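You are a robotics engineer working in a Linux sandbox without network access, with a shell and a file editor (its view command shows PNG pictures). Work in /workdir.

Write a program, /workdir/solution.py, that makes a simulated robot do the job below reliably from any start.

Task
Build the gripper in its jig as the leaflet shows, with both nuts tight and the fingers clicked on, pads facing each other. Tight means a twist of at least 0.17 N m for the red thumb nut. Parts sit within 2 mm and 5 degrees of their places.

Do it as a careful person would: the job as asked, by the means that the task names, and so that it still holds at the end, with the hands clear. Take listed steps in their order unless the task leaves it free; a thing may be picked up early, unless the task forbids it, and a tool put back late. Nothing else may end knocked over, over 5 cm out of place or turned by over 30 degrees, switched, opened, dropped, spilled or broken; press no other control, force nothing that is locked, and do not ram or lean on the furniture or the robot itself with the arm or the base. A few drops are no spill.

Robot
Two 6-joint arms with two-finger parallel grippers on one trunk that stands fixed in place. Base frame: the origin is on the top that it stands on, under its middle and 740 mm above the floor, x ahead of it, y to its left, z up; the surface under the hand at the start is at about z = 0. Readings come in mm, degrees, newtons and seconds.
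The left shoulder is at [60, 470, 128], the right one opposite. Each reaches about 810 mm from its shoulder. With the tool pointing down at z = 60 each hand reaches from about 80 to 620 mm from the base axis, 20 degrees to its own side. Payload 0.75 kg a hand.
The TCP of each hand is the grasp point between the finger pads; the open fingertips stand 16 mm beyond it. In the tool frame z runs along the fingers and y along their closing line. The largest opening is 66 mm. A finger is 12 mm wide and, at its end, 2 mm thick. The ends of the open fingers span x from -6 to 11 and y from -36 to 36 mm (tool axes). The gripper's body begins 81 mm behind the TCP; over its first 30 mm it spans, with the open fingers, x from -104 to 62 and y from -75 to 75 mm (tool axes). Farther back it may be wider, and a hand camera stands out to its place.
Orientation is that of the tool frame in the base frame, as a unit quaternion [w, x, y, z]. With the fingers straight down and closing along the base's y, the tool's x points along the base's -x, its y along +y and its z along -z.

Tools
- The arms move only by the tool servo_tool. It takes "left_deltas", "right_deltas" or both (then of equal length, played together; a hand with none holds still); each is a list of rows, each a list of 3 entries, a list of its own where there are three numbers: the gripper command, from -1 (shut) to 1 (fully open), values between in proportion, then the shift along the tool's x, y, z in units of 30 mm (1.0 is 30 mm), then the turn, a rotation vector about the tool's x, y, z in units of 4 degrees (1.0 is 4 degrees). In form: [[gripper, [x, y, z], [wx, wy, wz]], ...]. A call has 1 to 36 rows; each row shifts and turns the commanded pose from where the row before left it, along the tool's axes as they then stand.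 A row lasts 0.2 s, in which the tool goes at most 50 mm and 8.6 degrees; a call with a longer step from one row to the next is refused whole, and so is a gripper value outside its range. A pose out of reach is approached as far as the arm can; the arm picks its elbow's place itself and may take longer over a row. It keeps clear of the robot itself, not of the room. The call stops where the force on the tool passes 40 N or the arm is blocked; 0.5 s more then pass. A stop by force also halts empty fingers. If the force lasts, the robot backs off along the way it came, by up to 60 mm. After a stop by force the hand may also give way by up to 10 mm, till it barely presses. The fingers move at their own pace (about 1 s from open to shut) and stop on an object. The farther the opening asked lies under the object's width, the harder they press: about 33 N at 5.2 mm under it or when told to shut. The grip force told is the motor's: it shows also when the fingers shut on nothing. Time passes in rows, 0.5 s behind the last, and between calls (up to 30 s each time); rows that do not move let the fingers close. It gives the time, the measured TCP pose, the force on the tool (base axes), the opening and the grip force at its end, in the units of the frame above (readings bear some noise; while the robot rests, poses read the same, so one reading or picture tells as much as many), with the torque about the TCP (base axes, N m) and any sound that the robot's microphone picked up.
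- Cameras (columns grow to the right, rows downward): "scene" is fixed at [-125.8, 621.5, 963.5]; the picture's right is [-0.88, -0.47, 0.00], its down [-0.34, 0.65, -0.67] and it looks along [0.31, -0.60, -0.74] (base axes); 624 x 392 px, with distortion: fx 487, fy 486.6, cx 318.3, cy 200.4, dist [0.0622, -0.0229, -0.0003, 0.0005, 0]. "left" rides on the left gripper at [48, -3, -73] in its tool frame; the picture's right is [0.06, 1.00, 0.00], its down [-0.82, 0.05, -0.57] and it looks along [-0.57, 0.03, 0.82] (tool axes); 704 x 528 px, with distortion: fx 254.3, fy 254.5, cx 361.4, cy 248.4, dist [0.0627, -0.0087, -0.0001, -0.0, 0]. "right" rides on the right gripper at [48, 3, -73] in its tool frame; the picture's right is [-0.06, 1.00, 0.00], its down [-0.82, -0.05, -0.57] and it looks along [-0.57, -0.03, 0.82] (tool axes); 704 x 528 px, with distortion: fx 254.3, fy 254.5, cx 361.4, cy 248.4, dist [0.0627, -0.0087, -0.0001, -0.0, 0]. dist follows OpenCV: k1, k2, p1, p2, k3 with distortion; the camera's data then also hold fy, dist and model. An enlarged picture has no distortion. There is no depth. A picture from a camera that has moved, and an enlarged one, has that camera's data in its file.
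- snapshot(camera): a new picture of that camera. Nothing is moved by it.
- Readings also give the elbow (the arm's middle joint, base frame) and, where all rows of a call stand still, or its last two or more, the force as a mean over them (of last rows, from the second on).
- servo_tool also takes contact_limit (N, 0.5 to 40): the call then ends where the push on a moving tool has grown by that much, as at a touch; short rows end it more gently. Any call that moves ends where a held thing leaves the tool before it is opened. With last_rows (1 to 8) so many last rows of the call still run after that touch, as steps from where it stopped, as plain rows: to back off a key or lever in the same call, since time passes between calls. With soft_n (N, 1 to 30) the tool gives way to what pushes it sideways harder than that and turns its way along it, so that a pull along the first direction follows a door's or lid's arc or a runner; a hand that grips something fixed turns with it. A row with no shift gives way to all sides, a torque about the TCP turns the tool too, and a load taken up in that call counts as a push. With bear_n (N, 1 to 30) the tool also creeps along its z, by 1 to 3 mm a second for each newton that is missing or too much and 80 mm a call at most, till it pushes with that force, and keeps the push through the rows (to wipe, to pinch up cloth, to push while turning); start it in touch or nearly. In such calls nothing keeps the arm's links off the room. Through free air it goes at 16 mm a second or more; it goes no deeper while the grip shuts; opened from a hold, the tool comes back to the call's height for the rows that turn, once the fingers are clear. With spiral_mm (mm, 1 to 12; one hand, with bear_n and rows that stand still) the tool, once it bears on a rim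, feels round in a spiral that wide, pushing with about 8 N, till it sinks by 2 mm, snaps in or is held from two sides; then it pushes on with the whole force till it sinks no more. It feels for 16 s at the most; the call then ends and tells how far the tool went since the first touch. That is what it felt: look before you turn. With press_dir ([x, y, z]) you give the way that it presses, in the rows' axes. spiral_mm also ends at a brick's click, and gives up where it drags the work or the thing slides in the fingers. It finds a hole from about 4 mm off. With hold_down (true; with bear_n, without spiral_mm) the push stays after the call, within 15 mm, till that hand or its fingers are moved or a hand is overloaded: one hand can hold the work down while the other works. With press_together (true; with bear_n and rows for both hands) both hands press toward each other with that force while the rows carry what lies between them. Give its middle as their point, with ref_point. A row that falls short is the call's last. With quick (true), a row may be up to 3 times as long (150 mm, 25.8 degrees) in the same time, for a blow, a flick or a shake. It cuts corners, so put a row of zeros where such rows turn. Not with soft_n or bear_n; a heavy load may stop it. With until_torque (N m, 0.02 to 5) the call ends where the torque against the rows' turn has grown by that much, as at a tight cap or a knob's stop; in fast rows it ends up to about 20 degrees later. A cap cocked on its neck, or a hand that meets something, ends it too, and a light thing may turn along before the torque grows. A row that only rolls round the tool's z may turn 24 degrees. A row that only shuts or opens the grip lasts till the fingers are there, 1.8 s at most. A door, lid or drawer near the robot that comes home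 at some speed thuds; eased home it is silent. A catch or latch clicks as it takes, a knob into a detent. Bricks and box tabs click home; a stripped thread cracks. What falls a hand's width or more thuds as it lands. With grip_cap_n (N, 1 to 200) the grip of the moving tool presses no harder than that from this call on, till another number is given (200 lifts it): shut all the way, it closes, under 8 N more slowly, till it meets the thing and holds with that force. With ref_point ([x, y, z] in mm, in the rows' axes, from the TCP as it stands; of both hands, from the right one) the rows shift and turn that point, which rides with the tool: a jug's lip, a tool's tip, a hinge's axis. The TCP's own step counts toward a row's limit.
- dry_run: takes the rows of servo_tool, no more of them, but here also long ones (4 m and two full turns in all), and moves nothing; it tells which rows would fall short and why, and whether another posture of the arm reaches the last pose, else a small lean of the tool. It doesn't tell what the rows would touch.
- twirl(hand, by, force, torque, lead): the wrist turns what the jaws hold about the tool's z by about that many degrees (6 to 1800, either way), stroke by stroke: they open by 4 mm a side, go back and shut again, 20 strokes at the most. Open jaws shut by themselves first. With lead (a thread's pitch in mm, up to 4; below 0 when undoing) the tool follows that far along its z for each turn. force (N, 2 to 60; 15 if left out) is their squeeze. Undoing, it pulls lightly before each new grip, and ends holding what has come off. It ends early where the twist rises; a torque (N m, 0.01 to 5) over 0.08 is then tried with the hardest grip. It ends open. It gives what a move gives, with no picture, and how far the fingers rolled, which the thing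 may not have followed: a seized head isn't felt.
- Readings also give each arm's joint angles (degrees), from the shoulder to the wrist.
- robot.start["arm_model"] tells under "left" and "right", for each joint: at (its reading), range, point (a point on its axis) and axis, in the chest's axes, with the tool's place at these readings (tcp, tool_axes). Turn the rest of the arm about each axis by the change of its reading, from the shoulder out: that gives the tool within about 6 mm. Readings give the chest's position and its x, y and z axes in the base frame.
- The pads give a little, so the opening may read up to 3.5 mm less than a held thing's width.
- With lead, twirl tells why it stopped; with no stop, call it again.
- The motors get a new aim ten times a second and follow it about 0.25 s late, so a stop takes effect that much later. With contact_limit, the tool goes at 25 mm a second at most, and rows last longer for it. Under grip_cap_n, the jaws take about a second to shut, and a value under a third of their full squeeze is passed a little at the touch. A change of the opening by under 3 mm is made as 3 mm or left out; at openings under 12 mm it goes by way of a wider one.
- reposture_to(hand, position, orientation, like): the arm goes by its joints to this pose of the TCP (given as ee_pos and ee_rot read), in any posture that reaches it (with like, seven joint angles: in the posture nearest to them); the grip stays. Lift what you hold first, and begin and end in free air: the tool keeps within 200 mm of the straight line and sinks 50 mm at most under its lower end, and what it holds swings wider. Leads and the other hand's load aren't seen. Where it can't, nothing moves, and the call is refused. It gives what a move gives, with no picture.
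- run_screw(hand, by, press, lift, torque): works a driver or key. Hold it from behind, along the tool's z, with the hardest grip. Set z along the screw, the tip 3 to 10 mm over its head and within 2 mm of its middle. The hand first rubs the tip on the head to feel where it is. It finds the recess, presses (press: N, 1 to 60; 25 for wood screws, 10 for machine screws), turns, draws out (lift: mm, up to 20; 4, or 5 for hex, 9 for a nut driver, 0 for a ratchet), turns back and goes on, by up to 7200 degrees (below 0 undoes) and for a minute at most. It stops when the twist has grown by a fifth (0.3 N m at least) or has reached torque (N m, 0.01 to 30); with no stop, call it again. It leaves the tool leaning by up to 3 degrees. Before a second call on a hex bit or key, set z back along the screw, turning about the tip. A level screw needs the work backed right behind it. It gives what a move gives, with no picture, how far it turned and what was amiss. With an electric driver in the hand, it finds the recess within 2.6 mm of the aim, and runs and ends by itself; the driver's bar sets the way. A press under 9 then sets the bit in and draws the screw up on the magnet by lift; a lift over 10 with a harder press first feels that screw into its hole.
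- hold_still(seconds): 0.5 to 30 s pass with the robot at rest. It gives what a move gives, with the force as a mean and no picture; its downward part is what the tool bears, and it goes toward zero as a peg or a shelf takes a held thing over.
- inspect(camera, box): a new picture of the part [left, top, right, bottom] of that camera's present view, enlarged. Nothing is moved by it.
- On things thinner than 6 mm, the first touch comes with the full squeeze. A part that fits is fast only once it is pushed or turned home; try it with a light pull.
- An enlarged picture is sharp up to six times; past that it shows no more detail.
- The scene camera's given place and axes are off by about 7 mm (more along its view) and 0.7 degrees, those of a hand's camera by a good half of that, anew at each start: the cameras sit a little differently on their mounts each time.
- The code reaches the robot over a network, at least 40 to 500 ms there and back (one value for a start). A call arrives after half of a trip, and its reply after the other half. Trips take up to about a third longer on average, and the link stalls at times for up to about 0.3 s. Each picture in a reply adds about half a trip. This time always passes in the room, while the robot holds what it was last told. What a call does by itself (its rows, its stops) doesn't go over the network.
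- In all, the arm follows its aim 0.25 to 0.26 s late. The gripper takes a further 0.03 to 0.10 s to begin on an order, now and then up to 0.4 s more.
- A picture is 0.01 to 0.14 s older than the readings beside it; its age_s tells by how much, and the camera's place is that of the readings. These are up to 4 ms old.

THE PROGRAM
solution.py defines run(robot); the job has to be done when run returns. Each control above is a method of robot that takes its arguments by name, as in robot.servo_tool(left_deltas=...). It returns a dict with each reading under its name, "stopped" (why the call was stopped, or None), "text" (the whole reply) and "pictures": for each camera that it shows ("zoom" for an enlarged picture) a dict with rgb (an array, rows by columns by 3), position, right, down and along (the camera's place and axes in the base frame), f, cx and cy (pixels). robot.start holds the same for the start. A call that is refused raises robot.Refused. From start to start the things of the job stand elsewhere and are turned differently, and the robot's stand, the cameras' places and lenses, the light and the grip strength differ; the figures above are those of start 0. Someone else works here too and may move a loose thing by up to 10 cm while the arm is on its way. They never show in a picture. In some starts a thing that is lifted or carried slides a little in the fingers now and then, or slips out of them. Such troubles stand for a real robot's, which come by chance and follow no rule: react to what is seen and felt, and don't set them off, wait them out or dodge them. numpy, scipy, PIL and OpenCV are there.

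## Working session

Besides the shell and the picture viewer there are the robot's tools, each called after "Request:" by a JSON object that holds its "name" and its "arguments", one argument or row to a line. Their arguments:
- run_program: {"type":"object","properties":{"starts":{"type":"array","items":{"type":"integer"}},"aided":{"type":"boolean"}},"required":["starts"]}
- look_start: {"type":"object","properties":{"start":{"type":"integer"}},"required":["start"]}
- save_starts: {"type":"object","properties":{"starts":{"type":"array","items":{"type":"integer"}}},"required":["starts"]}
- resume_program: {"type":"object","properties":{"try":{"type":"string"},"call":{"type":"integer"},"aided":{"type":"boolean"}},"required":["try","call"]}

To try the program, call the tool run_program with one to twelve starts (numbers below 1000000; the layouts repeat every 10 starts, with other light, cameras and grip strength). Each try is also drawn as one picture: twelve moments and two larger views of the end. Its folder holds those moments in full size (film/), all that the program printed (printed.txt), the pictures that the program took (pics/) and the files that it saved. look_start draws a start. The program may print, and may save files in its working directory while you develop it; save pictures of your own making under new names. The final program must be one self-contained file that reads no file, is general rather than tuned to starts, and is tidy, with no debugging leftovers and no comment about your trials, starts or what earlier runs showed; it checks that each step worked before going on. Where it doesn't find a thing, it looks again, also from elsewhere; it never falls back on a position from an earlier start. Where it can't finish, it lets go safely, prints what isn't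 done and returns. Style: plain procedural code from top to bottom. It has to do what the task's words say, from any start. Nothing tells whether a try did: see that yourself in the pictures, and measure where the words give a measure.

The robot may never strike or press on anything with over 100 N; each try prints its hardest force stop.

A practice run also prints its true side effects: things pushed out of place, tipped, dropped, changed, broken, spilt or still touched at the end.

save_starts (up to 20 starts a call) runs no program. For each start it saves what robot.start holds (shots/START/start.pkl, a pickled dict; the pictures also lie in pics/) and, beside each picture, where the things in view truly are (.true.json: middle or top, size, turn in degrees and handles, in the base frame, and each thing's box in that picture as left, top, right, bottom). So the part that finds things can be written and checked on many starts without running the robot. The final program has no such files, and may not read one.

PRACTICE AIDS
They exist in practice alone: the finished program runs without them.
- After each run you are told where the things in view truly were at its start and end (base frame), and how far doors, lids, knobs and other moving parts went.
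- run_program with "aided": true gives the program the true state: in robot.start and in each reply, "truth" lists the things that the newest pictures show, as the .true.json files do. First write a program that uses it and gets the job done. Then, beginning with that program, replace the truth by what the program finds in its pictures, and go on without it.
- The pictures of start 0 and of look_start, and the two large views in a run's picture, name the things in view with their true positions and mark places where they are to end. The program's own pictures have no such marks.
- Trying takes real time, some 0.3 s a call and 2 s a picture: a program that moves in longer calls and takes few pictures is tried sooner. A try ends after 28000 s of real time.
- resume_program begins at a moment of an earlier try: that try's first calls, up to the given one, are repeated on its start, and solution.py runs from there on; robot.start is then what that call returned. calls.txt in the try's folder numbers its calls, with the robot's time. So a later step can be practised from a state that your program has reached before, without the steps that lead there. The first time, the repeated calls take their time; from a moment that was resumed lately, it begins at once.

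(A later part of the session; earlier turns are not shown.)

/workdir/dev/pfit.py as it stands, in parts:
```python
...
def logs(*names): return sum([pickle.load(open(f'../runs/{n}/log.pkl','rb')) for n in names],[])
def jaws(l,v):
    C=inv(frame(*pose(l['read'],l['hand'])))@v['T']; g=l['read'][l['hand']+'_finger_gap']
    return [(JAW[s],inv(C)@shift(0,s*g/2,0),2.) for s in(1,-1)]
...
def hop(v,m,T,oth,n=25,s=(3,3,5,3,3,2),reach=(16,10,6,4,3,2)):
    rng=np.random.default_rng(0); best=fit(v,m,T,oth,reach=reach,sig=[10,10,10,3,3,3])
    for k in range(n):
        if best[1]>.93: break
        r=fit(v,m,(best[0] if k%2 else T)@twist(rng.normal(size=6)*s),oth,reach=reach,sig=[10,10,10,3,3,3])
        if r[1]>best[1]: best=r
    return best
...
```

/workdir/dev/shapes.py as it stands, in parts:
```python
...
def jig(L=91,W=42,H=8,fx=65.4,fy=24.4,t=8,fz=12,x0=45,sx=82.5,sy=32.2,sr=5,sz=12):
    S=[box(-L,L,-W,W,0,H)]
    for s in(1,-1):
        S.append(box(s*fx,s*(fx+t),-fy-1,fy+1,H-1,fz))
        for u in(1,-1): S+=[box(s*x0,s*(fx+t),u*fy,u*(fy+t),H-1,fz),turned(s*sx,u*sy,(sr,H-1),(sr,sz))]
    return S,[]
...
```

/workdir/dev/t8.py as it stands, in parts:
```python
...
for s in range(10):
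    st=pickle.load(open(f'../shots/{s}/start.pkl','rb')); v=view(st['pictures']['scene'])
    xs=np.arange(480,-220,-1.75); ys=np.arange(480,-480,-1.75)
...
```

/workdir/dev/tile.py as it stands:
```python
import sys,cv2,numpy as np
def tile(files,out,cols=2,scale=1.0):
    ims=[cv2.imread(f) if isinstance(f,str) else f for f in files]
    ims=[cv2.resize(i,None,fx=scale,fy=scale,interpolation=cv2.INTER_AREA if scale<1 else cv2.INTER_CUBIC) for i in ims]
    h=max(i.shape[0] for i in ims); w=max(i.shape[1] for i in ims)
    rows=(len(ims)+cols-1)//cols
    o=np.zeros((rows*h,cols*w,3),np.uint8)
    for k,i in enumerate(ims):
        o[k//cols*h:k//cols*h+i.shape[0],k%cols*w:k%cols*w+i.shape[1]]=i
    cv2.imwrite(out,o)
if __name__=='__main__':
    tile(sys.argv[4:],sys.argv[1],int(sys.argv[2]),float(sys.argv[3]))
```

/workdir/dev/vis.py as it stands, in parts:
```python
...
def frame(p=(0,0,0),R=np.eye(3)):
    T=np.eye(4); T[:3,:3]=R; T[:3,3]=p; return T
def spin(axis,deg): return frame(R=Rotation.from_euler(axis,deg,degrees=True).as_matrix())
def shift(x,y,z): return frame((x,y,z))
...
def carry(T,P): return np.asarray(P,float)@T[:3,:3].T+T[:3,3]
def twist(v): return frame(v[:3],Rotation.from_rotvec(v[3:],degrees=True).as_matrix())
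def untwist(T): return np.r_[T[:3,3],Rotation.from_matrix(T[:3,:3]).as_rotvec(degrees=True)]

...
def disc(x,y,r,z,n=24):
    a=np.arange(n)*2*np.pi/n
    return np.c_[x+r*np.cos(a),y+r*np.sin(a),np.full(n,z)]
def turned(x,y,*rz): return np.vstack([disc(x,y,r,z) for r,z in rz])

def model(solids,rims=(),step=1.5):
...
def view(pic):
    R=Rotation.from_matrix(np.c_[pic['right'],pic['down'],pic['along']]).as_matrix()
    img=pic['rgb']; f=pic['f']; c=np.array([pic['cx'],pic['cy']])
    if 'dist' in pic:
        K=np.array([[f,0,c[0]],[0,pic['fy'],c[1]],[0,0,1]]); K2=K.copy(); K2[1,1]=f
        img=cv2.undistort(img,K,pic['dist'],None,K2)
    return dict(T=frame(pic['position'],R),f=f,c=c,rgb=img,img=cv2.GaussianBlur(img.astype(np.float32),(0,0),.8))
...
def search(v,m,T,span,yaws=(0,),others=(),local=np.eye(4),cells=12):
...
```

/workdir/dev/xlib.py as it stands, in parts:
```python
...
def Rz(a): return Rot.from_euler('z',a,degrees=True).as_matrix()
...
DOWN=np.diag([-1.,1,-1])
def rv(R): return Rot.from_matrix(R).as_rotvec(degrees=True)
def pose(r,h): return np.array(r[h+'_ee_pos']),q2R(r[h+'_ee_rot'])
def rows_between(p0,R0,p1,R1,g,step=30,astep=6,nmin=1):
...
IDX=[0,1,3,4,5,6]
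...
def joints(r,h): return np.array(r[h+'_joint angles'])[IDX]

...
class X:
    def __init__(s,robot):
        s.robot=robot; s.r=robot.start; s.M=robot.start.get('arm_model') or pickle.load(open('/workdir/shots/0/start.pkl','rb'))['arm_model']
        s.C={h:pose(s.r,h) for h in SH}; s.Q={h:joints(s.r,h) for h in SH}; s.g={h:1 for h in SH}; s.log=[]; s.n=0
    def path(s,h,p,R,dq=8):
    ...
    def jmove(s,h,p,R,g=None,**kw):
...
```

Request:
{"name": "run_program", "arguments": {
  "starts": [0,1,2,3,4,5,6,7,8,9],
  "aided": true
}}

```text
start 0: the program ran to its end; ended at 153 s after 156 calls; force stops 0; side effects: none; picture: runs/010_start0/film.png
truly, at the start (base frame, mm): mounting plate middle [264.0, 153.0, 36.0], turned 24.0 degrees; gripper motor middle [152.0, 218.0, 28.0], turned 4.0 degrees; gripper body middle [258.0, -181.0, 22.0], turned 180.0 degrees; brass pinion middle [104.0, -9.0, 10.0], turned -82.0 degrees; slotted cover middle [113.0, -267.0, 4.0], turned -120.0 degrees; toothed rack middle [20.0, 181.0, 16.0], turned -27.0 degrees; toothed rack middle [6.0, -165.0, 16.0], turned 57.0 degrees; red thumb nut middle [313.0, -299.0, 7.0], turned -98.0 degrees; gripper finger middle [-8.0, -246.0, 6.0], turned 170.0 degrees; red thumb nut middle [238.0, -75.0, 7.0], turned -178.0 degrees; gripper finger middle [85.0, 80.0, 6.0], turned -131.0 degrees; gripper leaflet middle [468.0, -69.0, 133.0], turned -92.0 degrees
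truly, at the end (base frame, mm): mounting plate middle [264.0, 153.0, 36.0], turned 24.0 degrees; gripper motor middle [152.0, 218.0, 28.0], turned 4.0 degrees; gripper body middle [258.0, -181.0, 22.0], turned 180.0 degrees; brass pinion middle [104.0, -9.0, 10.0], turned -82.0 degrees; slotted cover middle [113.0, -267.0, 4.0], turned -120.0 degrees; toothed rack middle [20.0, 181.0, 16.0], turned -27.0 degrees; toothed rack middle [6.0, -165.0, 16.0], turned 57.0 degrees; red thumb nut middle [313.0, -299.0, 7.0], turned -98.0 degrees; gripper finger middle [-8.0, -246.0, 6.0], turned 170.0 degrees; red thumb nut middle [238.0, -75.0, 7.0], turned -178.0 degrees; gripper finger middle [85.0, 80.0, 6.0], turned -131.0 degrees; gripper leaflet middle [468.0, -69.0, 133.0], turned -92.0 degrees

start 1: the program ran to its end; ended at 55 s after 41 calls; force stops 0; side effects: none; picture: runs/010_start1/film.png
truly, at the start (base frame, mm): mounting plate middle [51.0, 165.0, 36.0], turned 151.0 degrees; gripper motor middle [0.0, -191.0, 28.0], turned -61.0 degrees; gripper body middle [292.0, -360.0, 22.0], turned -180.0 degrees; brass pinion middle [80.0, 43.0, 10.0], turned 143.0 degrees; slotted cover middle [120.0, -263.0, 4.0], turned 85.0 degrees; toothed rack middle [54.0, 263.0, 16.0], turned 134.0 degrees; red thumb nut middle [271.0, 138.0, 7.0], turned -46.0 degrees; gripper finger middle [289.0, -187.0, 6.0], turned 169.0 degrees; red thumb nut middle [175.0, 86.0, 7.0], turned 144.0 degrees; gripper finger middle [49.0, -285.0, 6.0], turned 68.0 degrees; gripper leaflet middle [480.0, -43.0, 133.0], turned -90.0 degrees
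truly, at the end (base frame, mm): mounting plate middle [51.0, 165.0, 36.0], turned 151.0 degrees; gripper motor middle [0.0, -191.0, 28.0], turned -61.0 degrees; gripper body middle [292.0, -360.0, 22.0], turned -180.0 degrees; brass pinion middle [80.0, 43.0, 10.0], turned 143.0 degrees; slotted cover middle [120.0, -263.0, 4.0], turned 85.0 degrees; toothed rack middle [76.0, -48.0, 16.0], turned -20.0 degrees; toothed rack middle [54.0, 263.0, 16.0], turned 134.0 degrees; red thumb nut middle [271.0, 138.0, 7.0], turned -46.0 degrees; gripper finger middle [289.0, -187.0, 6.0], turned 169.0 degrees; red thumb nut middle [175.0, 86.0, 7.0], turned 144.0 degrees; gripper finger middle [49.0, -285.0, 6.0], turned 68.0 degrees; gripper leaflet middle [480.0, -43.0, 133.0], turned -90.0 degrees

start 2: the program ran to its end; ended at 52 s after 42 calls; force stops 0; side effects: none; picture: runs/010_start2/film.png
truly, at the start (base frame, mm): mounting plate middle [223.0, -124.0, 36.0], turned 6.0 degrees; gripper motor middle [177.0, -364.0, 28.0], turned -107.0 degrees; gripper body middle [-3.0, 291.0, 22.0], turned -70.0 degrees; brass pinion middle [145.0, -221.0, 10.0], turned 128.0 degrees; slotted cover middle [200.0, 308.0, 4.0], turned -57.0 degrees; toothed rack middle [154.0, -36.0, 16.0], turned -64.0 degrees; toothed rack middle [182.0, -287.0, 16.0], turned -15.0 degrees; red thumb nut middle [218.0, 142.0, 7.0], turned 30.0 degrees; gripper finger middle [127.0, 112.0, 6.0], turned -150.0 degrees; gripper finger middle [265.0, -33.0, 6.0], turned 124.0 degrees
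truly, at the end (base frame, mm): mounting plate middle [223.0, -124.0, 36.0], turned 6.0 degrees; gripper motor middle [177.0, -364.0, 28.0], turned -107.0 degrees; gripper body middle [-3.0, 291.0, 22.0], turned -70.0 degrees; brass pinion middle [145.0, -221.0, 10.0], turned 128.0 degrees; slotted cover middle [200.0, 308.0, 4.0], turned -57.0 degrees; toothed rack middle [154.0, -36.0, 16.0], turned -64.0 degrees; toothed rack middle [182.0, -287.0, 16.0], turned -15.0 degrees; red thumb nut middle [218.0, 142.0, 7.0], turned 30.0 degrees; gripper finger middle [127.0, 112.0, 6.0], turned -150.0 degrees; red thumb nut middle [157.0, 209.0, 7.0], turned -105.0 degrees; gripper finger middle [265.0, -33.0, 6.0], turned 124.0 degrees; yellow plug middle [84.0, -606.0, 7.0], turned 90.0 degrees

start 3: the program ran to its end; ended at 55 s after 42 calls; force stops 0; side effects: none; picture: runs/010_start3/film.png
truly, at the start (base frame, mm): mounting plate middle [27.0, -285.0, 36.0], turned -129.0 degrees; gripper motor middle [226.0, -17.0, 28.0], turned -74.0 degrees; gripper body middle [14.0, 162.0, 22.0], turned 12.0 degrees; brass pinion middle [54.0, -172.0, 10.0], turned -108.0 degrees; slotted cover middle [183.0, 335.0, 4.0], turned -8.0 degrees; toothed rack middle [239.0, 189.0, 16.0], turned -6.0 degrees; toothed rack middle [253.0, -265.0, 16.0], turned 75.0 degrees; red thumb nut middle [227.0, -190.0, 7.0], turned 176.0 degrees; gripper finger middle [98.0, 239.0, 6.0], turned 15.0 degrees; red thumb nut middle [-109.0, 207.0, 7.0], turned -12.0 degrees; gripper finger middle [143.0, 91.0, 6.0], turned -69.0 degrees
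truly, at the end (base frame, mm): mounting plate middle [27.0, -285.0, 36.0], turned -129.0 degrees; gripper motor middle [226.0, -17.0, 28.0], turned -74.0 degrees; gripper body middle [14.0, 162.0, 22.0], turned 12.0 degrees; brass pinion middle [54.0, -172.0, 10.0], turned -108.0 degrees; slotted cover middle [183.0, 335.0, 4.0], turned -8.0 degrees; toothed rack middle [239.0, 189.0, 16.0], turned -6.0 degrees; toothed rack middle [253.0, -265.0, 16.0], turned 75.0 degrees; red thumb nut middle [227.0, -190.0, 7.0], turned 176.0 degrees; gripper finger middle [98.0, 239.0, 6.0], turned 15.0 degrees; red thumb nut middle [-109.0, 207.0, 7.0], turned -12.0 degrees; gripper finger middle [143.0, 91.0, 6.0], turned -69.0 degrees; yellow plug middle [84.0, -606.0, 7.0], turned 90.0 degrees

start 4: the program ran to its end; ended at 151 s after 162 calls; force stops 0; side effects: none; picture: runs/010_start4/film.png
truly, at the start (base frame, mm): mounting plate middle [211.0, 126.0, 36.0], turned -112.0 degrees; gripper motor middle [-7.0, 255.0, 28.0], turned -170.0 degrees; gripper body middle [202.0, -215.0, 22.0], turned -101.0 degrees; brass pinion middle [86.0, -30.0, 10.0], turned 110.0 degrees; slotted cover middle [189.0, -409.0, 4.0], turned -91.0 degrees; toothed rack middle [57.0, 79.0, 16.0], turned 178.0 degrees; toothed rack middle [181.0, 275.0, 16.0], turned 174.0 degrees; red thumb nut middle [104.0, 230.0, 7.0], turned -47.0 degrees; gripper finger middle [287.0, -49.0, 6.0], turned -110.0 degrees; red thumb nut middle [121.0, -204.0, 7.0], turned -27.0 degrees; gripper finger middle [65.0, -289.0, 6.0], turned 36.0 degrees; gripper leaflet middle [473.0, -150.0, 133.0], turned -94.0 degrees
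truly, at the end (base frame, mm): mounting plate middle [211.0, 126.0, 36.0], turned -112.0 degrees; gripper motor middle [-7.0, 255.0, 28.0], turned -170.0 degrees; gripper body middle [202.0, -215.0, 22.0], turned -101.0 degrees; brass pinion middle [86.0, -30.0, 10.0], turned 110.0 degrees; slotted cover middle [189.0, -409.0, 4.0], turned -91.0 degrees; toothed rack middle [57.0, 79.0, 16.0], turned 178.0 degrees; toothed rack middle [181.0, 275.0, 16.0], turned 174.0 degrees; red thumb nut middle [104.0, 230.0, 7.0], turned -47.0 degrees; gripper finger middle [287.0, -49.0, 6.0], turned -110.0 degrees; red thumb nut middle [121.0, -204.0, 7.0], turned -27.0 degrees; gripper finger middle [65.0, -289.0, 6.0], turned 36.0 degrees; gripper leaflet middle [473.0, -150.0, 133.0], turned -94.0 degrees

start 5: the program ran to its end; ended at 54 s after 42 calls; force stops 0; side effects: none; picture: runs/010_start5/film.png
truly, at the start (base frame, mm): mounting plate middle [20.0, -154.0, 36.0], turned 26.0 degrees; gripper motor middle [172.0, -80.0, 28.0], turned 7.0 degrees; gripper body middle [160.0, 97.0, 22.0], turned -77.0 degrees; brass pinion middle [266.0, -214.0, 10.0], turned -84.0 degrees; slotted cover middle [11.0, 205.0, 4.0], turned -123.0 degrees; toothed rack middle [218.0, -146.0, 16.0], turned 156.0 degrees; toothed rack middle [170.0, -217.0, 16.0], turned -153.0 degrees; red thumb nut middle [145.0, -136.0, 7.0], turned -176.0 degrees; gripper finger middle [261.0, 275.0, 6.0], turned -164.0 degrees; red thumb nut middle [265.0, 162.0, 7.0], turned -179.0 degrees; gripper finger middle [241.0, -3.0, 6.0], turned -109.0 degrees
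truly, at the end (base frame, mm): mounting plate middle [20.0, -154.0, 36.0], turned 26.0 degrees; gripper motor middle [172.0, -80.0, 28.0], turned 7.0 degrees; gripper body middle [160.0, 97.0, 22.0], turned -77.0 degrees; brass pinion middle [266.0, -214.0, 10.0], turned -84.0 degrees; slotted cover middle [11.0, 205.0, 4.0], turned -123.0 degrees; toothed rack middle [218.0, -146.0, 16.0], turned 156.0 degrees; toothed rack middle [170.0, -217.0, 16.0], turned -153.0 degrees; red thumb nut middle [145.0, -136.0, 7.0], turned -176.0 degrees; gripper finger middle [261.0, 275.0, 6.0], turned -164.0 degrees; red thumb nut middle [265.0, 162.0, 7.0], turned -179.0 degrees; gripper finger middle [241.0, -3.0, 6.0], turned -109.0 degrees; yellow plug middle [84.0, -606.0, 7.0], turned 90.0 degrees; gripper leaflet middle [-194.0, -100.0, 133.0], turned 91.0 degrees

start 6: the program ran to its end; ended at 58 s after 42 calls; force stops 2, the hardest at 46 N; side effects: none; picture: runs/010_start6/film.png
truly, at the start (base frame, mm): mounting plate middle [118.0, -219.0, 36.0], turned 87.0 degrees; gripper motor middle [236.0, -282.0, 28.0], turned -22.0 degrees; gripper body middle [75.0, 225.0, 22.0], turned 128.0 degrees; brass pinion middle [208.0, -23.0, 10.0], turned -134.0 degrees; slotted cover middle [213.0, 347.0, 4.0], turned -51.0 degrees; toothed rack middle [163.0, -348.0, 16.0], turned -86.0 degrees; toothed rack middle [272.0, -88.0, 16.0], turned 107.0 degrees; red thumb nut middle [219.0, 242.0, 7.0], turned 66.0 degrees; gripper finger middle [187.0, 53.0, 6.0], turned 133.0 degrees; red thumb nut middle [205.0, -135.0, 7.0], turned -141.0 degrees; gripper finger middle [233.0, 130.0, 6.0], turned -97.0 degrees
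truly, at the end (base frame, mm): mounting plate middle [118.0, -219.0, 36.0], turned 87.0 degrees; gripper motor middle [236.0, -282.0, 28.0], turned -22.0 degrees; gripper body middle [75.0, 225.0, 22.0], turned 128.0 degrees; brass pinion middle [208.0, -23.0, 10.0], turned -134.0 degrees; slotted cover middle [213.0, 347.0, 4.0], turned -51.0 degrees; toothed rack middle [163.0, -348.0, 16.0], turned -86.0 degrees; toothed rack middle [272.0, -88.0, 16.0], turned 107.0 degrees; red thumb nut middle [219.0, 242.0, 7.0], turned 66.0 degrees; gripper finger middle [187.0, 53.0, 6.0], turned 133.0 degrees; red thumb nut middle [205.0, -135.0, 7.0], turned -141.0 degrees; gripper finger middle [233.0, 130.0, 6.0], turned -97.0 degrees; yellow plug middle [84.0, -606.0, 7.0], turned 90.0 degrees; gripper leaflet middle [-223.0, -51.0, 133.0], turned 86.0 degrees

start 7: the program ran to its end; ended at 68 s after 41 calls; force stops 0; side effects: none; picture: runs/010_start7/film.png
truly, at the start (base frame, mm): mounting plate middle [119.0, -169.0, 36.0], turned -37.0 degrees; gripper motor middle [205.0, -328.0, 28.0], turned -102.0 degrees; gripper body middle [8.0, 296.0, 22.0], turned 123.0 degrees; brass pinion middle [273.0, -102.0, 10.0], turned 156.0 degrees; slotted cover middle [206.0, 296.0, 4.0], turned 16.0 degrees; toothed rack middle [-5.0, -88.0, 16.0], turned 141.0 degrees; toothed rack middle [74.0, -292.0, 16.0], turned -73.0 degrees; gripper finger middle [253.0, 13.0, 6.0], turned -33.0 degrees; red thumb nut middle [289.0, -262.0, 7.0], turned -37.0 degrees; gripper finger middle [23.0, 193.0, 6.0], turned 179.0 degrees
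truly, at the end (base frame, mm): mounting plate middle [119.0, -169.0, 36.0], turned -37.0 degrees; gripper motor middle [205.0, -328.0, 28.0], turned -102.0 degrees; gripper body middle [8.0, 296.0, 22.0], turned 123.0 degrees; brass pinion middle [273.0, -102.0, 10.0], turned 156.0 degrees; slotted cover middle [206.0, 296.0, 4.0], turned 16.0 degrees; toothed rack middle [-5.0, -88.0, 16.0], turned 141.0 degrees; toothed rack middle [74.0, -292.0, 16.0], turned -73.0 degrees; red thumb nut middle [155.0, 59.0, 7.0], turned 36.0 degrees; gripper finger middle [253.0, 13.0, 6.0], turned -33.0 degrees; red thumb nut middle [289.0, -262.0, 7.0], turned -37.0 degrees; gripper finger middle [23.0, 193.0, 6.0], turned 179.0 degrees; yellow plug middle [84.0, -606.0, 7.0], turned 90.0 degrees

start 8: the program ran to its end; ended at 58 s after 42 calls; force stops 0; side effects: none; picture: runs/010_start8/film.png
truly, at the start (base frame, mm): mounting plate middle [192.0, 129.0, 36.0], turned -76.0 degrees; gripper motor middle [297.0, 107.0, 28.0], turned 161.0 degrees; gripper body middle [17.0, 253.0, 22.0], turned 75.0 degrees; brass pinion middle [150.0, -44.0, 10.0], turned -8.0 degrees; slotted cover middle [197.0, 286.0, 4.0], turned -76.0 degrees; toothed rack middle [250.0, -260.0, 16.0], turned -46.0 degrees; toothed rack middle [264.0, -165.0, 16.0], turned 91.0 degrees; red thumb nut middle [272.0, 342.0, 7.0], turned -41.0 degrees; gripper finger middle [254.0, -94.0, 6.0], turned -31.0 degrees; red thumb nut middle [127.0, -112.0, 7.0], turned -70.0 degrees; gripper finger middle [281.0, 11.0, 6.0], turned -99.0 degrees
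truly, at the end (base frame, mm): mounting plate middle [192.0, 129.0, 36.0], turned -76.0 degrees; gripper motor middle [297.0, 107.0, 28.0], turned 161.0 degrees; gripper body middle [17.0, 253.0, 22.0], turned 75.0 degrees; brass pinion middle [150.0, -44.0, 10.0], turned -8.0 degrees; slotted cover middle [197.0, 286.0, 4.0], turned -76.0 degrees; toothed rack middle [250.0, -260.0, 16.0], turned -46.0 degrees; toothed rack middle [264.0, -165.0, 16.0], turned 91.0 degrees; red thumb nut middle [272.0, 342.0, 7.0], turned -41.0 degrees; gripper finger middle [254.0, -94.0, 6.0], turned -31.0 degrees; red thumb nut middle [127.0, -112.0, 7.0], turned -70.0 degrees; gripper finger middle [281.0, 11.0, 6.0], turned -99.0 degrees; yellow plug middle [84.0, -606.0, 7.0], turned 90.0 degrees

start 9: the program ran to its end; ended at 206 s after 161 calls; force stops 0; side effects: none; picture: runs/010_start9/film.png
truly, at the start (base frame, mm): mounting plate middle [328.0, 261.0, 36.0], turned -168.0 degrees; gripper motor middle [100.0, 253.0, 28.0], turned 11.0 degrees; gripper body middle [203.0, -349.0, 22.0], turned -105.0 degrees; brass pinion middle [174.0, -178.0, 10.0], turned -119.0 degrees; slotted cover middle [69.0, -173.0, 4.0], turned 30.0 degrees; toothed rack middle [92.0, 9.0, 16.0], turned 19.0 degrees; toothed rack middle [267.0, 173.0, 16.0], turned -93.0 degrees; red thumb nut middle [246.0, -208.0, 7.0], turned -73.0 degrees; gripper finger middle [99.0, 139.0, 6.0], turned 52.0 degrees; red thumb nut middle [86.0, -330.0, 7.0], turned 113.0 degrees; gripper finger middle [313.0, -101.0, 6.0], turned -173.0 degrees; gripper leaflet middle [491.0, -69.0, 133.0], turned -82.0 degrees
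truly, at the end (base frame, mm): mounting plate middle [328.0, 261.0, 36.0], turned -168.0 degrees; gripper motor middle [100.0, 253.0, 28.0], turned 11.0 degrees; gripper body middle [203.0, -349.0, 22.0], turned -105.0 degrees; brass pinion middle [174.0, -178.0, 10.0], turned -119.0 degrees; slotted cover middle [69.0, -173.0, 4.0], turned 30.0 degrees; toothed rack middle [92.0, 9.0, 16.0], turned 19.0 degrees; toothed rack middle [267.0, 173.0, 16.0], turned -93.0 degrees; red thumb nut middle [246.0, -208.0, 7.0], turned -73.0 degrees; gripper finger middle [99.0, 139.0, 6.0], turned 52.0 degrees; red thumb nut middle [86.0, -330.0, 7.0], turned 113.0 degrees; gripper finger middle [313.0, -101.0, 6.0], turned -173.0 degrees; gripper leaflet middle [491.0, -69.0, 133.0], turned -82.0 degrees
```

```bash
cd /workdir; for d in runs/010_*; do echo $d $(head -1 $d/out.txt) $(tail -1 $d/out.txt) $(grep -c -E "unreach|short|body" $d/out.txt); done
```

```text
runs/010_start0 1798189311.4301448 316.80200147628784 7
runs/010_start1 1798189312.825731 116.49193835258484 1
runs/010_start2 1798189351.616029 115.36286473274231 2
runs/010_start3 1798189352.5499508 111.12938165664673 2
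runs/010_start4 1798189344.6514654 295.3872299194336 4
runs/010_start5 1798189345.5154219 109.48756170272827 2
runs/010_start6 1798189308.5946968 118.66551971435547 5
runs/010_start7 1798189388.6882515 124.86151647567749 3
runs/010_start8 1798189308.5876284 121.11495542526245 2
runs/010_start9 1798189388.9355152 341.2387137413025 4
```

```bash
cd /workdir; cut -c1-260 runs/010_start6/out.txt; grep -h -E "unreach|short|body" runs/010_start{0,7}/out.txt | cut -c1-260; cd dev; python - <<'E'
import pickle
from tile import tile
L=pickle.load(open('../runs/010_start3/log.pkl','rb'))
tile([l['pic']['rgb'][:,:,::-1] for l in L if l['tag']=='survey'],'../v/a.png',3,.8)
E
```

```text
1798189308.5946968
1.0 right p [ 395.1 -470.4  233. ] err [-0.8 -0.1 -7. ] [-0.    0.46 -0.  ] None []
3.5 right p [ 200.9 -337.9  238.5] err [ 0.9  2.1 -1.5] [-0.38 -0.49 -0.51] None []
6.0 left p [202.4 339.5 242.2] err [ 2.4 -0.5  2.2] [0.43 0.28 0.51] None []
7.6 left p [124.1 337.6 240.2] err [ 4.1 -2.4  0.2] [ 0.16 -0.32  0.73] None []
10.9 left p [122.2 202.9 239. ] err [ 2.2  2.9 -1. ] [ 0.65 -0.32  0.08] None []
14.3 left p [118.5  62.5 237.2] err [-1.5  2.5 -2.8] [ 0.49 -0.32  0.16] None []
17.6 left p [ 73.3 -15.  134.6] err [ 2.3   2.83 -5.4 ] [ 1.13 -0.49 -0.  ] None []
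22.0 left p [ 53.6  -3.3 122.8] err [  8.43  -5.3  -17.2 ] [ 1.85 -0.92 24.37] None ["left hand out of reach, approached as far as the arm can: row 9 (row 9: the arm would meet the robot's body; short by 3.0 mm and 8.0 degrees)"]
26.6 left p [ 63.   14.  125.8] err [-27.83   6.   -14.2 ] [   3.58    3.05 -105.16] stopped in row 10 (left hand): the arm was blocked (hand on the robot's body); the commanded pose is now the measured one ['stops so far: 1', "stopped in row 10 (left hand): t
30.1 left p [175.7 -64.7 164.4] err [ -24.3 -404.7  -75.6] [  3.09   1.45 -68.9 ] None ['left hand out of reach, approached as far as the arm can: row 4 (row 4: the arm is stretched; short by 17.0 mm and 3.0 degrees)', 'stops so far: 1']
31.7 right p [ 120.3 -337.6  238.2] err [ 0.3  2.4 -1.8] [-0.57 -0.73 -0.65] None ['stops so far: 1']
35.4 right p [ 118.8 -212.3  236.4] err [ -1.2 -12.3  -3.6] [-1.22 -0.57 -1.46] stopped in row 4 (right hand): the force on the tool passed its limit at 40 N (the readings are from after the stop) (hand on the other arm); the commanded pose is now the measured
38.4 right p [ 121.7 -200.5  247.9] err [   1.7 -140.5    7.9] [ 0.41 -1.22 -3.97] stopped in row 3 (right hand): the force on the tool passed its limit at 46 N (the readings are from after the stop) (hand on the other arm); the commanded pose is now the measu
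41.5 right p [ 119.6 -191.1  241.1] err [  48.6  -218.93  101.1 ] [ 3.41 -2.27 -8.43] stopped in row 3 (left hand): the arm was blocked (hand on the other arm); the commanded pose is now the measured one ['right hand out of reach, approached as far as the arm 
46.3 right p [ 112.  -207.9  240.4] err [  66.83 -215.9   100.4 ] [  3.34  -4.37 -16.69] None ['the left wrist leant on something, up to 6 N', 'hardest press of base, trunk or arm so far: 44 N', 'stops so far: 4, the hardest at 46 N']
53.5 right p [ 129.4 -219.3  239.9] err [  38.57 -221.3    99.9 ] [ 2.87 -0.92 -6.08] None ['hardest press of base, trunk or arm so far: 44 N', 'stops so far: 4, the hardest at 46 N']
57.8 right p [ 188.5 -577.6  319.5] err [ -11.5 -237.6   79.5] [ 4.52 -1.63 -8.35] None ['hardest press of base, trunk or arm so far: 44 N', 'stops so far: 4, the hardest at 46 N']
118.66551971435547
unreachable [181.   -87.83 140.  ]
unreachable [187.82 -71.77 140.  ]
unreachable [ 181.   -121.27  130.  ]
unreachable [181.   -82.92 180.  ]
unreachable [203. -90. 118.]
unreachable [ 178. -115.  118.]
unreachable [178. -90. 143.]
unreachable [290.1   1.1 240. ]
23.8 left p [ 65.6  -6.9 121.7] err [  8.43  -3.9  -18.3 ] [ 2.19 -1.15 19.11] None ["left hand out of reach, approached as far as the arm can: row 10 (row 10: the arm would meet the robot's body; short by 2.0 mm and 8.0 degrees)"]
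54.4 right p [ 64.1   8.3 128.9] err [  6.93   5.3  -11.1 ] [ -1.15  -1.04 -18.89] None ["right hand out of reach, approached as far as the arm can: row 10 (row 10: the arm would meet the robot's body; short by 4.0 mm and 8.0 degrees)"]
```

View /workdir/v/a.png

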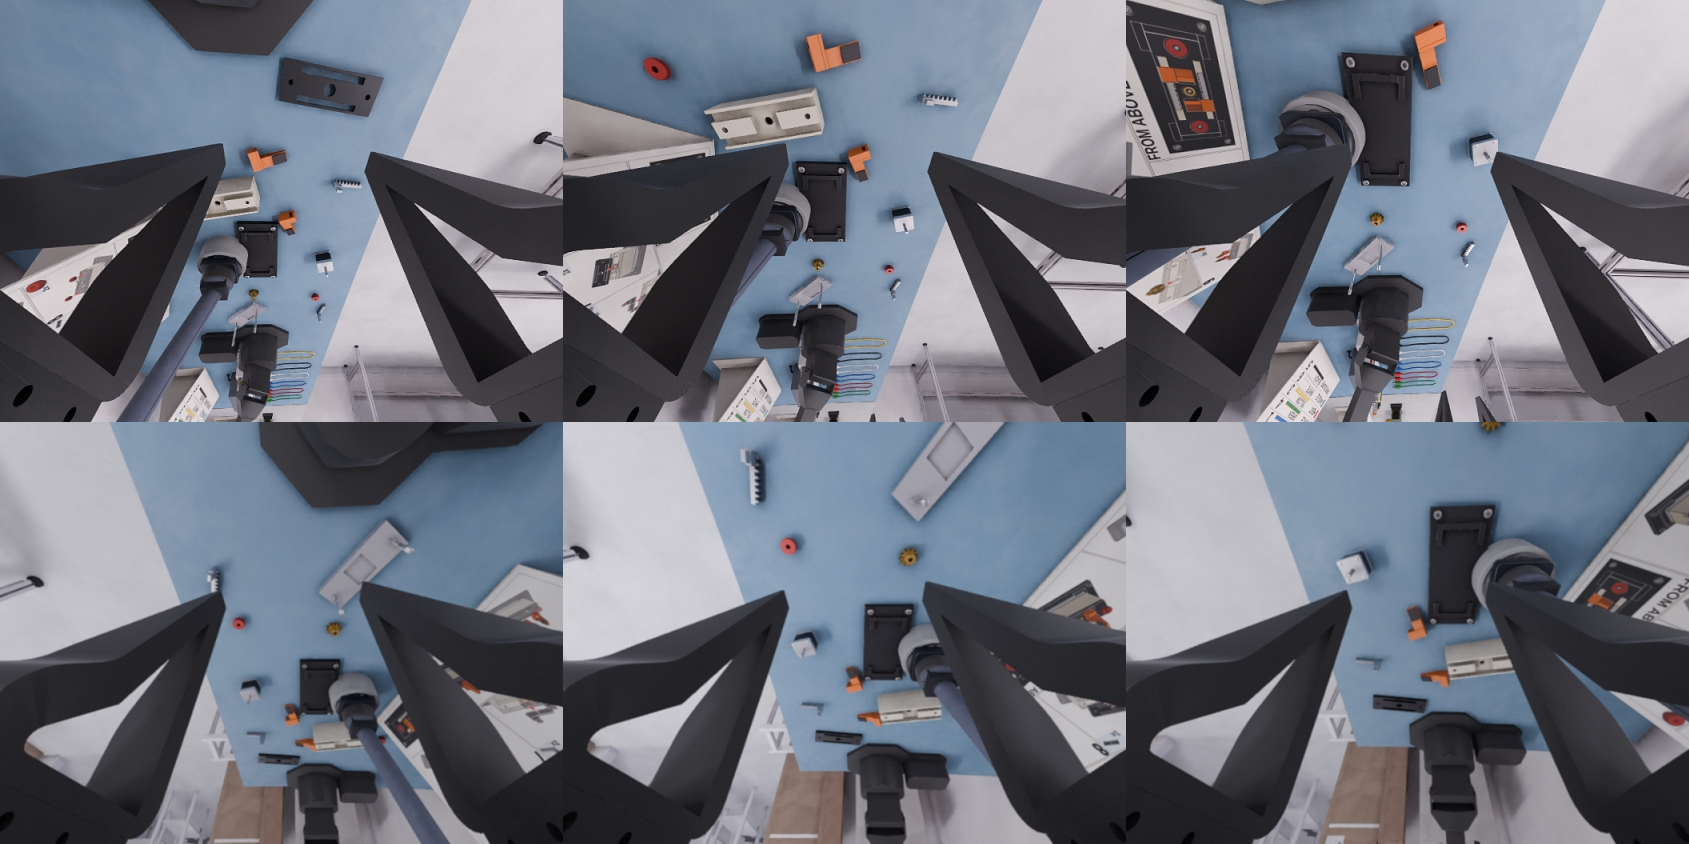

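```bash
cd /workdir/dev; export OPENBLAS_NUM_THREADS=1; cat > e1.py <<'E'
from pfit import *
import time
JIG={0:(178,-65),1:(155,-45),2:(82,-10),3:(70,0),4:(178,-52),5:(78,0),6:(68,5),7:(80,0),8:(72,-5),9:(190,-55)}
J=model(*jig(L=92,fx=65.5,fy=24.5,t=7.6,fz=13.6,sx=83,sy=32,sz=13.2),step=2.5)
MAST=model([turned(0,0,(50,0),(50,55),(35,120)),np.vstack([disc(0,0,25,80),disc(-150,0,25,600)])])
res={}
for s in map(int,sys.argv[1:]):
    out=[]
    for l in logs(f'010_start{s}'):
        if l['tag'] not in('jig','hyst'): continue
        t0=time.time(); v=view(l['pic']); oth=jaws(l,v)+[(MAST,inv(v['T']),0)]
        T=inv(v['T'])@shift(*JIG[s],0)@spin('z',90)
        T,sc=search(v,J,T,30,(-8,-4,0,4,8),oth)
        T,q=fit(v,J,T,oth,reach=(24,16,12,8,5,3,2))
        if q<.8: T,q=hop(v,J,T,oth,n=10)
        out.append(dict(tag=l['tag'],hand=l['hand'],read=l['read'],cam=v['T'],T=T,q=q))
        print(s,l['hand'],l['tag'],'%.2f %.2f'%(q,time.time()-t0),untwist(v['T']@T@spin('z',-90))) if q<.7 else 0
    print(s,np.array([o['q'] for o in out]))
    pickle.dump(out,open(f'jig{s}.pkl','wb'))
E
(python e1.py 0 1 2 3 5 & python e1.py 4 9 7 8; wait)
```

```text
0 [0.94 0.97 0.97 0.86 0.93 0.83 0.93 0.94 0.91 0.96 0.89 0.87 0.88 0.89 0.89 0.9  0.9  0.89 0.92 0.96 0.97 0.91 0.93 0.94 0.94 0.97 0.94 0.98 0.88 0.98 0.94 0.85 0.9  0.92 0.95 0.92 0.92 0.92 0.96
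 0.93]
1 left jig 0.53 1.39 [166.36 -46.63  -3.66  -0.58  -2.72   4.05]
1 [0.96 0.53 0.98 0.96 0.97 0.98]
2 [0.99 0.97 0.99 0.96 0.95 0.96]
3 [0.94 0.95 0.98 0.93 0.96 0.96]
5 [0.91 0.92 0.96 0.94 0.81 0.93]
4 [0.96 0.96 0.97 0.83 0.95 0.93 0.95 0.82 0.93 0.97 0.97 0.96 0.95 0.94 0.96 0.95 0.95 0.95 0.96 0.95 0.98 0.95 0.85 0.96 0.95 0.94 0.91 0.96 0.98 0.95 0.99 0.96 0.95 0.9  0.95 0.96 0.88 0.96 0.95
 0.93 0.95]
9 left jig 0.61 1.16 [174.34 -65.68  -1.96  -3.19  -1.81  -1.34]
9 left jig 0.67 1.34 [178.21 -61.59  -1.02  -3.13  -1.86  -1.06]
9 left jig 0.57 1.27 [182.65 -56.83  -0.28   1.61   2.01   1.12]
9 left hyst 0.47 1.11 [178.59 -62.67   1.01  -1.99   5.15  -5.72]
9 right jig 0.51 1.50 [175.54 -52.36   0.51   2.05   6.87   0.21]
9 right jig 0.52 1.20 [174.93 -58.98  -6.69   3.74  -4.17  -1.17]
9 right jig 0.62 1.20 [173.2  -51.92   8.37   0.19   2.95  -3.24]
9 right jig 0.52 1.14 [183.83 -58.76  -8.47  -4.38   8.52  -6.3 ]
9 [0.97 0.91 0.89 0.61 0.77 0.67 0.91 0.92 0.57 0.96 0.97 0.47 0.95 0.94 0.96 0.96 0.95 0.95 0.96 0.92 0.93 0.91 0.51 0.95 0.93 0.52 0.62 0.95 0.52 0.98 0.75 0.94 0.92 0.92 0.91 0.94 0.91 0.91 0.91
 0.93 0.9 ]
7 [0.94 0.98 0.97 0.96 0.97 0.98]
8 right jig 0.58 1.24 [85.14  2.67 -2.64  3.29 -0.25  0.08]
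8 [0.96 0.94 0.98 0.93 0.58 0.98]
```

```bash
cd /workdir/dev; export OPENBLAS_NUM_THREADS=1; cat > e2.py <<'E'
from pfit import *
from xlib import fk,joints,IDX
from scipy.optimize import least_squares
def chain(M,q):
    R=np.eye(3); t=np.zeros(3); ax=[];pt=[]
    for i,a in zip(IDX,q):
        w=R@np.array(M['axis'][i]); w/=np.linalg.norm(w); p=R@np.array(M['point'][i])+t
        ax.append(w);pt.append(p+[0,0,128])
        D=Rotation.from_rotvec(w*np.radians(a-M['at'][i])).as_matrix(); R=D@R; t=D@(t-p)+p
    return np.array(ax),np.array(pt)
s=int(sys.argv[1]); mode=sys.argv[2]
D=[d for d in pickle.load(open(f'jig{s}.pkl','rb')) if d['q']>.85]
M=pickle.load(open(f'../shots/{s}/start.pkl','rb'))['arm_model']
H=['left','right']
for d in D:
    h=d['hand']; d['q6']=joints(d['read'],h); d['tool']=frame(*pose(d['read'],h)); d['C']=inv(d['tool'])@d['cam']
    d['ax'],d['pt']=chain(M[h],d['q6'])
    com=carry(d['tool'],[-10,0,-120]); d['lever']=np.cross(com-d['pt'],[0,0,-1.])[:,None]@d['ax'][:,:,None]; d['lever']=d['lever'].ravel()/100
def pred(x,d):
    k=H.index(d['hand']); a=x[3+18*k:][:18]
    dq=a[:6]+a[12:18]*d['lever']
    T=d['tool']
    for j in range(5,-1,-1): T=shift(*d['pt'][j])@twist(np.r_[0,0,0,d['ax'][j]*dq[j]])@shift(*-d['pt'][j])@T
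    return T@twist(a[6:12])@d['C']
def err(x,d):
    cam=shift(x[0],x[1],0)@spin('z',x[2])@inv(d['T'])
    E=untwist(inv(pred(x,d)@inv(d['C']))@cam@inv(d['C'])); R=d['tool'][:3,:3]
    return np.r_[R@E[:3],R@E[3:]]
sig=np.r_[[1e3]*3,([2]*6+[4]*3+[.6]*3+([.01,.5,.5,.5,.5,.5] if mode=='sag' else [1e-3]*6))*2]
x0=np.zeros(39); x0[:3]=170,-50,90
f=lambda x: np.r_[np.concatenate([err(x,d)/[1,1,1,.4,.4,.4] for d in D]),(x-x0)/sig]
x=least_squares(f,x0).x
print('jig',x[:3])
for k in (0,1): a=x[3+18*k:][:18]; print(H[k],'off',a[:6],'mount',a[6:12],'sag',a[12:])
E=np.array([err(x,d) for d in D]); print('rms',E.std(0))
if len(sys.argv)>3:
    for d,e in zip(D,E): print(d['hand'][0],d['tag'],d['q6'].round(),e)
E
python e2.py 0 sag 1; python e2.py 0 no;  python e2.py 4 sag; python e2.py 9 sag
```

```text
jig [176.23 -50.44  89.15]
left off [ 0.67  1.02  0.04 -0.55 -0.41 -1.02] mount [-3.6  -0.58  3.45 -0.1   0.19  0.09] sag [-0.   -0.2  -0.2  -0.08  0.11  0.  ]
right off [-1.37 -0.19  0.65  2.2   0.77 -1.74] mount [ 3.    0.83 -1.54  0.36  0.07 -0.16] sag [-0.   -0.04 -0.17  0.04  0.05 -0.  ]
rms [0.52 0.88 0.57 0.45 0.24 0.11]
l jig [ 80.  51.  33.  -1.  97. -55.] [-0.02  0.27 -1.11 -0.54  0.13  0.06]
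l jig [ 80.  45.  48.  -1.  90. -99.] [-0.17 -0.2  -0.5  -0.33  0.22 -0.07]
l jig [ 75.  25.  86.   8.  47. -20.] [ 0.35 -0.08  0.4  -0.1   0.09 -0.26]
l jig [76. 52. 31. -1. 98. 30.] [-0.36 -0.81  0.07  0.75 -0.47  0.18]
l jig [75. 46. 45. -1. 92. 75.] [ 0.74  0.3  -1.2  -0.19  0.02 -0.11]
l jig [ 77.  39.  56.  -1.  88. 152.] [ 0.32  0.32 -0.07 -0.3   0.03 -0.11]
l jig [ 88.  39.  58. -26.  83.  92.] [-0.54 -0.28 -0.27 -0.22 -0.19  0.03]
l jig [ 76.  50.  20.  -1. 111.  76.] [-0.29  0.72 -0.73 -0.22 -0.32  0.03]
l jig [ 78.  55.  26.  -1.  99. -12.] [ 0.24 -0.15 -1.56 -0.31  0.17 -0.06]
l hyst [ 78.  56.  23.  -1. 103. -12.] [0.08 0.1  0.51 0.12 0.07 0.01]
l hyst [ 78.  56.  21.  -1. 104. -12.] [0.01 0.08 0.58 0.16 0.07 0.01]
l hyst [ 78.  56.  22.  -1. 104. -12.] [-0.13  0.15  0.61  0.13  0.05  0.03]
l hyst [ 78.  56.  21.  -1. 104. -12.] [-0.2   0.01  0.57  0.16  0.05  0.01]
l hyst [ 78.  56.  21.  -1. 104. -12.] [-0.23  0.18  0.61  0.12  0.03  0.02]
l hyst [ 78.  58.  18.  -1. 105. -12.] [0.11 0.01 0.58 0.15 0.05 0.03]
l hyst [ 78.  58.  19.  -1. 104. -12.] [-0.03  0.07  0.58  0.16  0.04  0.03]
l hyst [ 78.  58.  20.  -1. 104. -12.] [0.06 0.03 0.56 0.18 0.09 0.  ]
r jig [ 75.  18.  82.  -1.  80. -15.] [ 0.95 -0.89 -0.46  0.45  0.27  0.12]
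r jig [ 77.  19.  88.  -1.  74. -58.] [ 0.3  -1.06 -0.14  0.55  0.22  0.07]
r jig [  78.   17.   93.   -1.   72. -102.] [ 0.08 -0.7   0.    0.41  0.19  0.1 ]
r jig [  68.   22.   78.   10.   90. -133.] [-0.4  -1.41 -0.48  0.61 -0.27 -0.04]
r jig [ 68.   3. 117.  13.  39. -30.] [ 0.99 -0.81 -0.13  0.42  0.64  0.03]
r jig [ 77.  37.  56.  -4. 102. -14.] [ 0.46 -1.22 -0.51  0.56  0.14  0.11]
r jig [72. 22. 86. -1. 75. 27.] [-0.09 -1.03 -0.39  0.39 -0.03  0.12]
r jig [71. 18. 91. -1. 73. 70.] [-0.26 -0.2  -0.34 -0.01 -0.21  0.11]
r jig [ 71.  13.  92.  -1.  76. 116.] [ 0.3   0.41 -0.02 -0.19  0.06  0.04]
r jig [ 72.  12.  97.  -1.  72. 147.] [ 0.36  0.61  0.06 -0.13  0.22  0.04]
r jig [ 88.  13. 100. -28.  69.  99.] [-1.08 -0.37 -0.12  0.25 -0.37  0.19]
r jig [72. 13. 83. -1. 84. 72.] [-0.83 -0.47 -0.37 -0.   -0.46  0.05]
r jig [ 74.  16.  79.  -1.  86. -15.] [ 1.08 -1.34 -0.31  0.49  0.24  0.09]
r jig [ 75.  20.  86.  -1.  73. -15.] [-1.38  0.37 -0.13 -0.19 -0.58 -0.29]
r hyst [ 75.  20.  85.  -1.  75. -15.] [-0.76  1.54  0.68 -0.72 -0.3  -0.15]
r hyst [ 75.  20.  86.  -1.  75. -15.] [-0.34  1.39  0.61 -0.81 -0.04 -0.12]
r hyst [ 75.  21.  85.  -1.  76. -15.] [ 0.55 -1.14 -0.21  0.56  0.23  0.16]
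r hyst [ 75.  19.  86.  -1.  76. -15.] [-0.17  1.7   0.56 -0.76  0.05 -0.13]
r hyst [ 75.  19.  85.  -1.  76. -15.] [-0.01  1.86  0.8  -0.81  0.04 -0.15]
r hyst [ 75.  20.  85.  -1.  76. -15.] [ 0.22  1.61  0.63 -0.82  0.08 -0.12]
r hyst [ 75.  20.  85.  -1.  76. -15.] [ 0.56 -1.04 -0.42  0.54  0.21  0.13]
r hyst [ 75.  20.  85.  -1.  76. -14.] [-0.48  1.46  0.49 -0.72 -0.08 -0.1 ]
jig [174.9  -50.    89.23]
left off [ 0.79 -0.32 -0.27 -0.53 -0.42 -0.84] mount [-3.44 -0.53  4.25 -0.13  0.15  0.07] sag [ 0. -0. -0.  0.  0.  0.]
right off [-1.18 -0.37  0.16  2.21  0.76 -1.65] mount [ 2.97  0.79 -1.63  0.37  0.06 -0.15] sag [ 0. -0. -0.  0.  0. -0.]
rms [0.54 0.9  0.69 0.44 0.23 0.11]
jig [171.89 -52.99  89.95]
left off [-0.47 -0.23 -0.02  2.27  0.29 -0.87] mount [-0.24  1.02  0.26  0.    0.15  0.08] sag [ 0.    0.01 -0.02  0.03  0.02 -0.  ]
right off [ 0.67  0.1  -0.06 -2.76  1.41  2.02] mount [ 7.36  3.94 -5.37 -0.29 -0.1   0.19] sag [ 0.    0.   -0.02  0.1   0.09  0.  ]
rms [0.26 0.4  0.22 0.18 0.11 0.05]
jig [179.97 -50.25  90.14]
left off [-1.58  0.62  0.39  1.73  0.74 -1.  ] mount [0.26 1.42 2.15 0.3  0.13 0.08] sag [ 0.   -0.02 -0.   -0.03  0.04  0.  ]
right off [ 0.66  0.45  0.04 -1.78 -1.22 -0.85] mount [-3.13 -0.86  5.41  0.35  0.28 -0.08] sag [ 0.   -0.03 -0.02  0.04 -0.13  0.  ]
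rms [0.19 0.29 0.27 0.15 0.12 0.06]
```

```bash
cd /workdir; cat > solution.py <<'E'
import sys,time,re,os; sys.path.insert(0,'/workdir/dev')
from xlib import *
def run(robot):
    out=open('out.txt','w'); sys.stdout=out
    x=X(robot); S={'left':1,'right':-1}; rng=np.random.default_rng(1); L=[]
    for h in sorted(S,key=lambda h:-abs(x.C[h][0][1])): x.jmove(h,np.array([250,340*S[h],220.]),Rz(-60*S[h])@DOWN)
    for base in ({'left':(330,100,130),'right':(400,-200,130)},{'left':(200,300,130),'right':(200,-20,130)}):
        for h in S: x.jmove(h,np.array(base[h],float),Rz(-70*S[h])@DOWN)
        B=dict(x.C)
        for k in range(70):
            rows={}; size=rng.choice([.5,1.5,4,10]); n=int(rng.choice([1,1,3]))
            for h in S:
                p0,R0=x.C[h]
                p=p0+rng.normal(size=3)*size+(B[h][0]-p0)*size/20; R=Rot.from_rotvec(rng.normal(size=3)*size*.15+rv(B[h][1]@R0.T)*size/20,degrees=True).as_matrix()@R0
                rows[h+'_deltas']=rows_between(p0,R0,p,R,1,step=100,astep=100,nmin=n); x.C[h]=(p,R)
            r=robot.servo_tool(**rows); r2=robot.hold_still(seconds=1.5) if k%3==0 else None
            L.append(dict(C=dict(x.C),r=r,r2=r2,size=size,n=n))
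    pickle.dump(dict(L=L,M=x.M),open('log.pkl','wb')); out.close()
E
```

```text
(no output)
```

Request:
{"name": "run_program", "arguments": {
  "starts": [5,6],
  "aided": true
}}

```text
start 5: the program ran to its end; ended at 249 s after 194 calls; force stops 0; side effects: none; picture: runs/011_start5/film.png
truly, at the start (base frame, mm): mounting plate middle [20.0, -154.0, 36.0], turned 26.0 degrees; gripper motor middle [172.0, -80.0, 28.0], turned 7.0 degrees; gripper body middle [160.0, 97.0, 22.0], turned -77.0 degrees; brass pinion middle [266.0, -214.0, 10.0], turned -84.0 degrees; slotted cover middle [11.0, 205.0, 4.0], turned -123.0 degrees; toothed rack middle [218.0, -146.0, 16.0], turned 156.0 degrees; toothed rack middle [170.0, -217.0, 16.0], turned -153.0 degrees; red thumb nut middle [145.0, -136.0, 7.0], turned -176.0 degrees; gripper finger middle [261.0, 275.0, 6.0], turned -164.0 degrees; red thumb nut middle [265.0, 162.0, 7.0], turned -179.0 degrees; gripper finger middle [241.0, -3.0, 6.0], turned -109.0 degrees
truly, at the end (base frame, mm): mounting plate middle [20.0, -154.0, 36.0], turned 26.0 degrees; gripper motor middle [172.0, -80.0, 28.0], turned 7.0 degrees; gripper body middle [160.0, 97.0, 22.0], turned -77.0 degrees; brass pinion middle [266.0, -214.0, 10.0], turned -84.0 degrees; slotted cover middle [11.0, 205.0, 4.0], turned -123.0 degrees; toothed rack middle [218.0, -146.0, 16.0], turned 156.0 degrees; toothed rack middle [170.0, -217.0, 16.0], turned -153.0 degrees; red thumb nut middle [145.0, -136.0, 7.0], turned -176.0 degrees; gripper finger middle [261.0, 275.0, 6.0], turned -164.0 degrees; red thumb nut middle [265.0, 162.0, 7.0], turned -179.0 degrees; gripper finger middle [241.0, -3.0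, 6.0], turned -109.0 degrees; gripper leaflet middle [-194.0, -100.0, 133.0], turned 91.0 degrees

start 6: the program ran to its end; ended at 283 s after 194 calls; force stops 0; side effects: none; picture: runs/011_start6/film.png
truly, at the start (base frame, mm): mounting plate middle [118.0, -219.0, 36.0], turned 87.0 degrees; gripper motor middle [236.0, -282.0, 28.0], turned -22.0 degrees; gripper body middle [75.0, 225.0, 22.0], turned 128.0 degrees; brass pinion middle [208.0, -23.0, 10.0], turned -134.0 degrees; slotted cover middle [213.0, 347.0, 4.0], turned -51.0 degrees; toothed rack middle [163.0, -348.0, 16.0], turned -86.0 degrees; toothed rack middle [272.0, -88.0, 16.0], turned 107.0 degrees; red thumb nut middle [219.0, 242.0, 7.0], turned 66.0 degrees; gripper finger middle [187.0, 53.0, 6.0], turned 133.0 degrees; red thumb nut middle [205.0, -135.0, 7.0], turned -141.0 degrees; gripper finger middle [233.0, 130.0, 6.0], turned -97.0 degrees
truly, at the end (base frame, mm): mounting plate middle [118.0, -219.0, 36.0], turned 87.0 degrees; gripper motor middle [236.0, -282.0, 28.0], turned -22.0 degrees; gripper body middle [75.0, 225.0, 22.0], turned 128.0 degrees; brass pinion middle [208.0, -23.0, 10.0], turned -134.0 degrees; slotted cover middle [213.0, 347.0, 4.0], turned -51.0 degrees; toothed rack middle [163.0, -348.0, 16.0], turned -86.0 degrees; toothed rack middle [272.0, -88.0, 16.0], turned 107.0 degrees; red thumb nut middle [219.0, 242.0, 7.0], turned 66.0 degrees; gripper finger middle [187.0, 53.0, 6.0], turned 133.0 degrees; red thumb nut middle [205.0, -135.0, 7.0], turned -141.0 degrees; gripper finger middle [233.0, 130.0, 6.0], turned -97.0 degrees; gripper leaflet middle [-223.0, -51.0, 133.0], turned 86.0 degrees
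```

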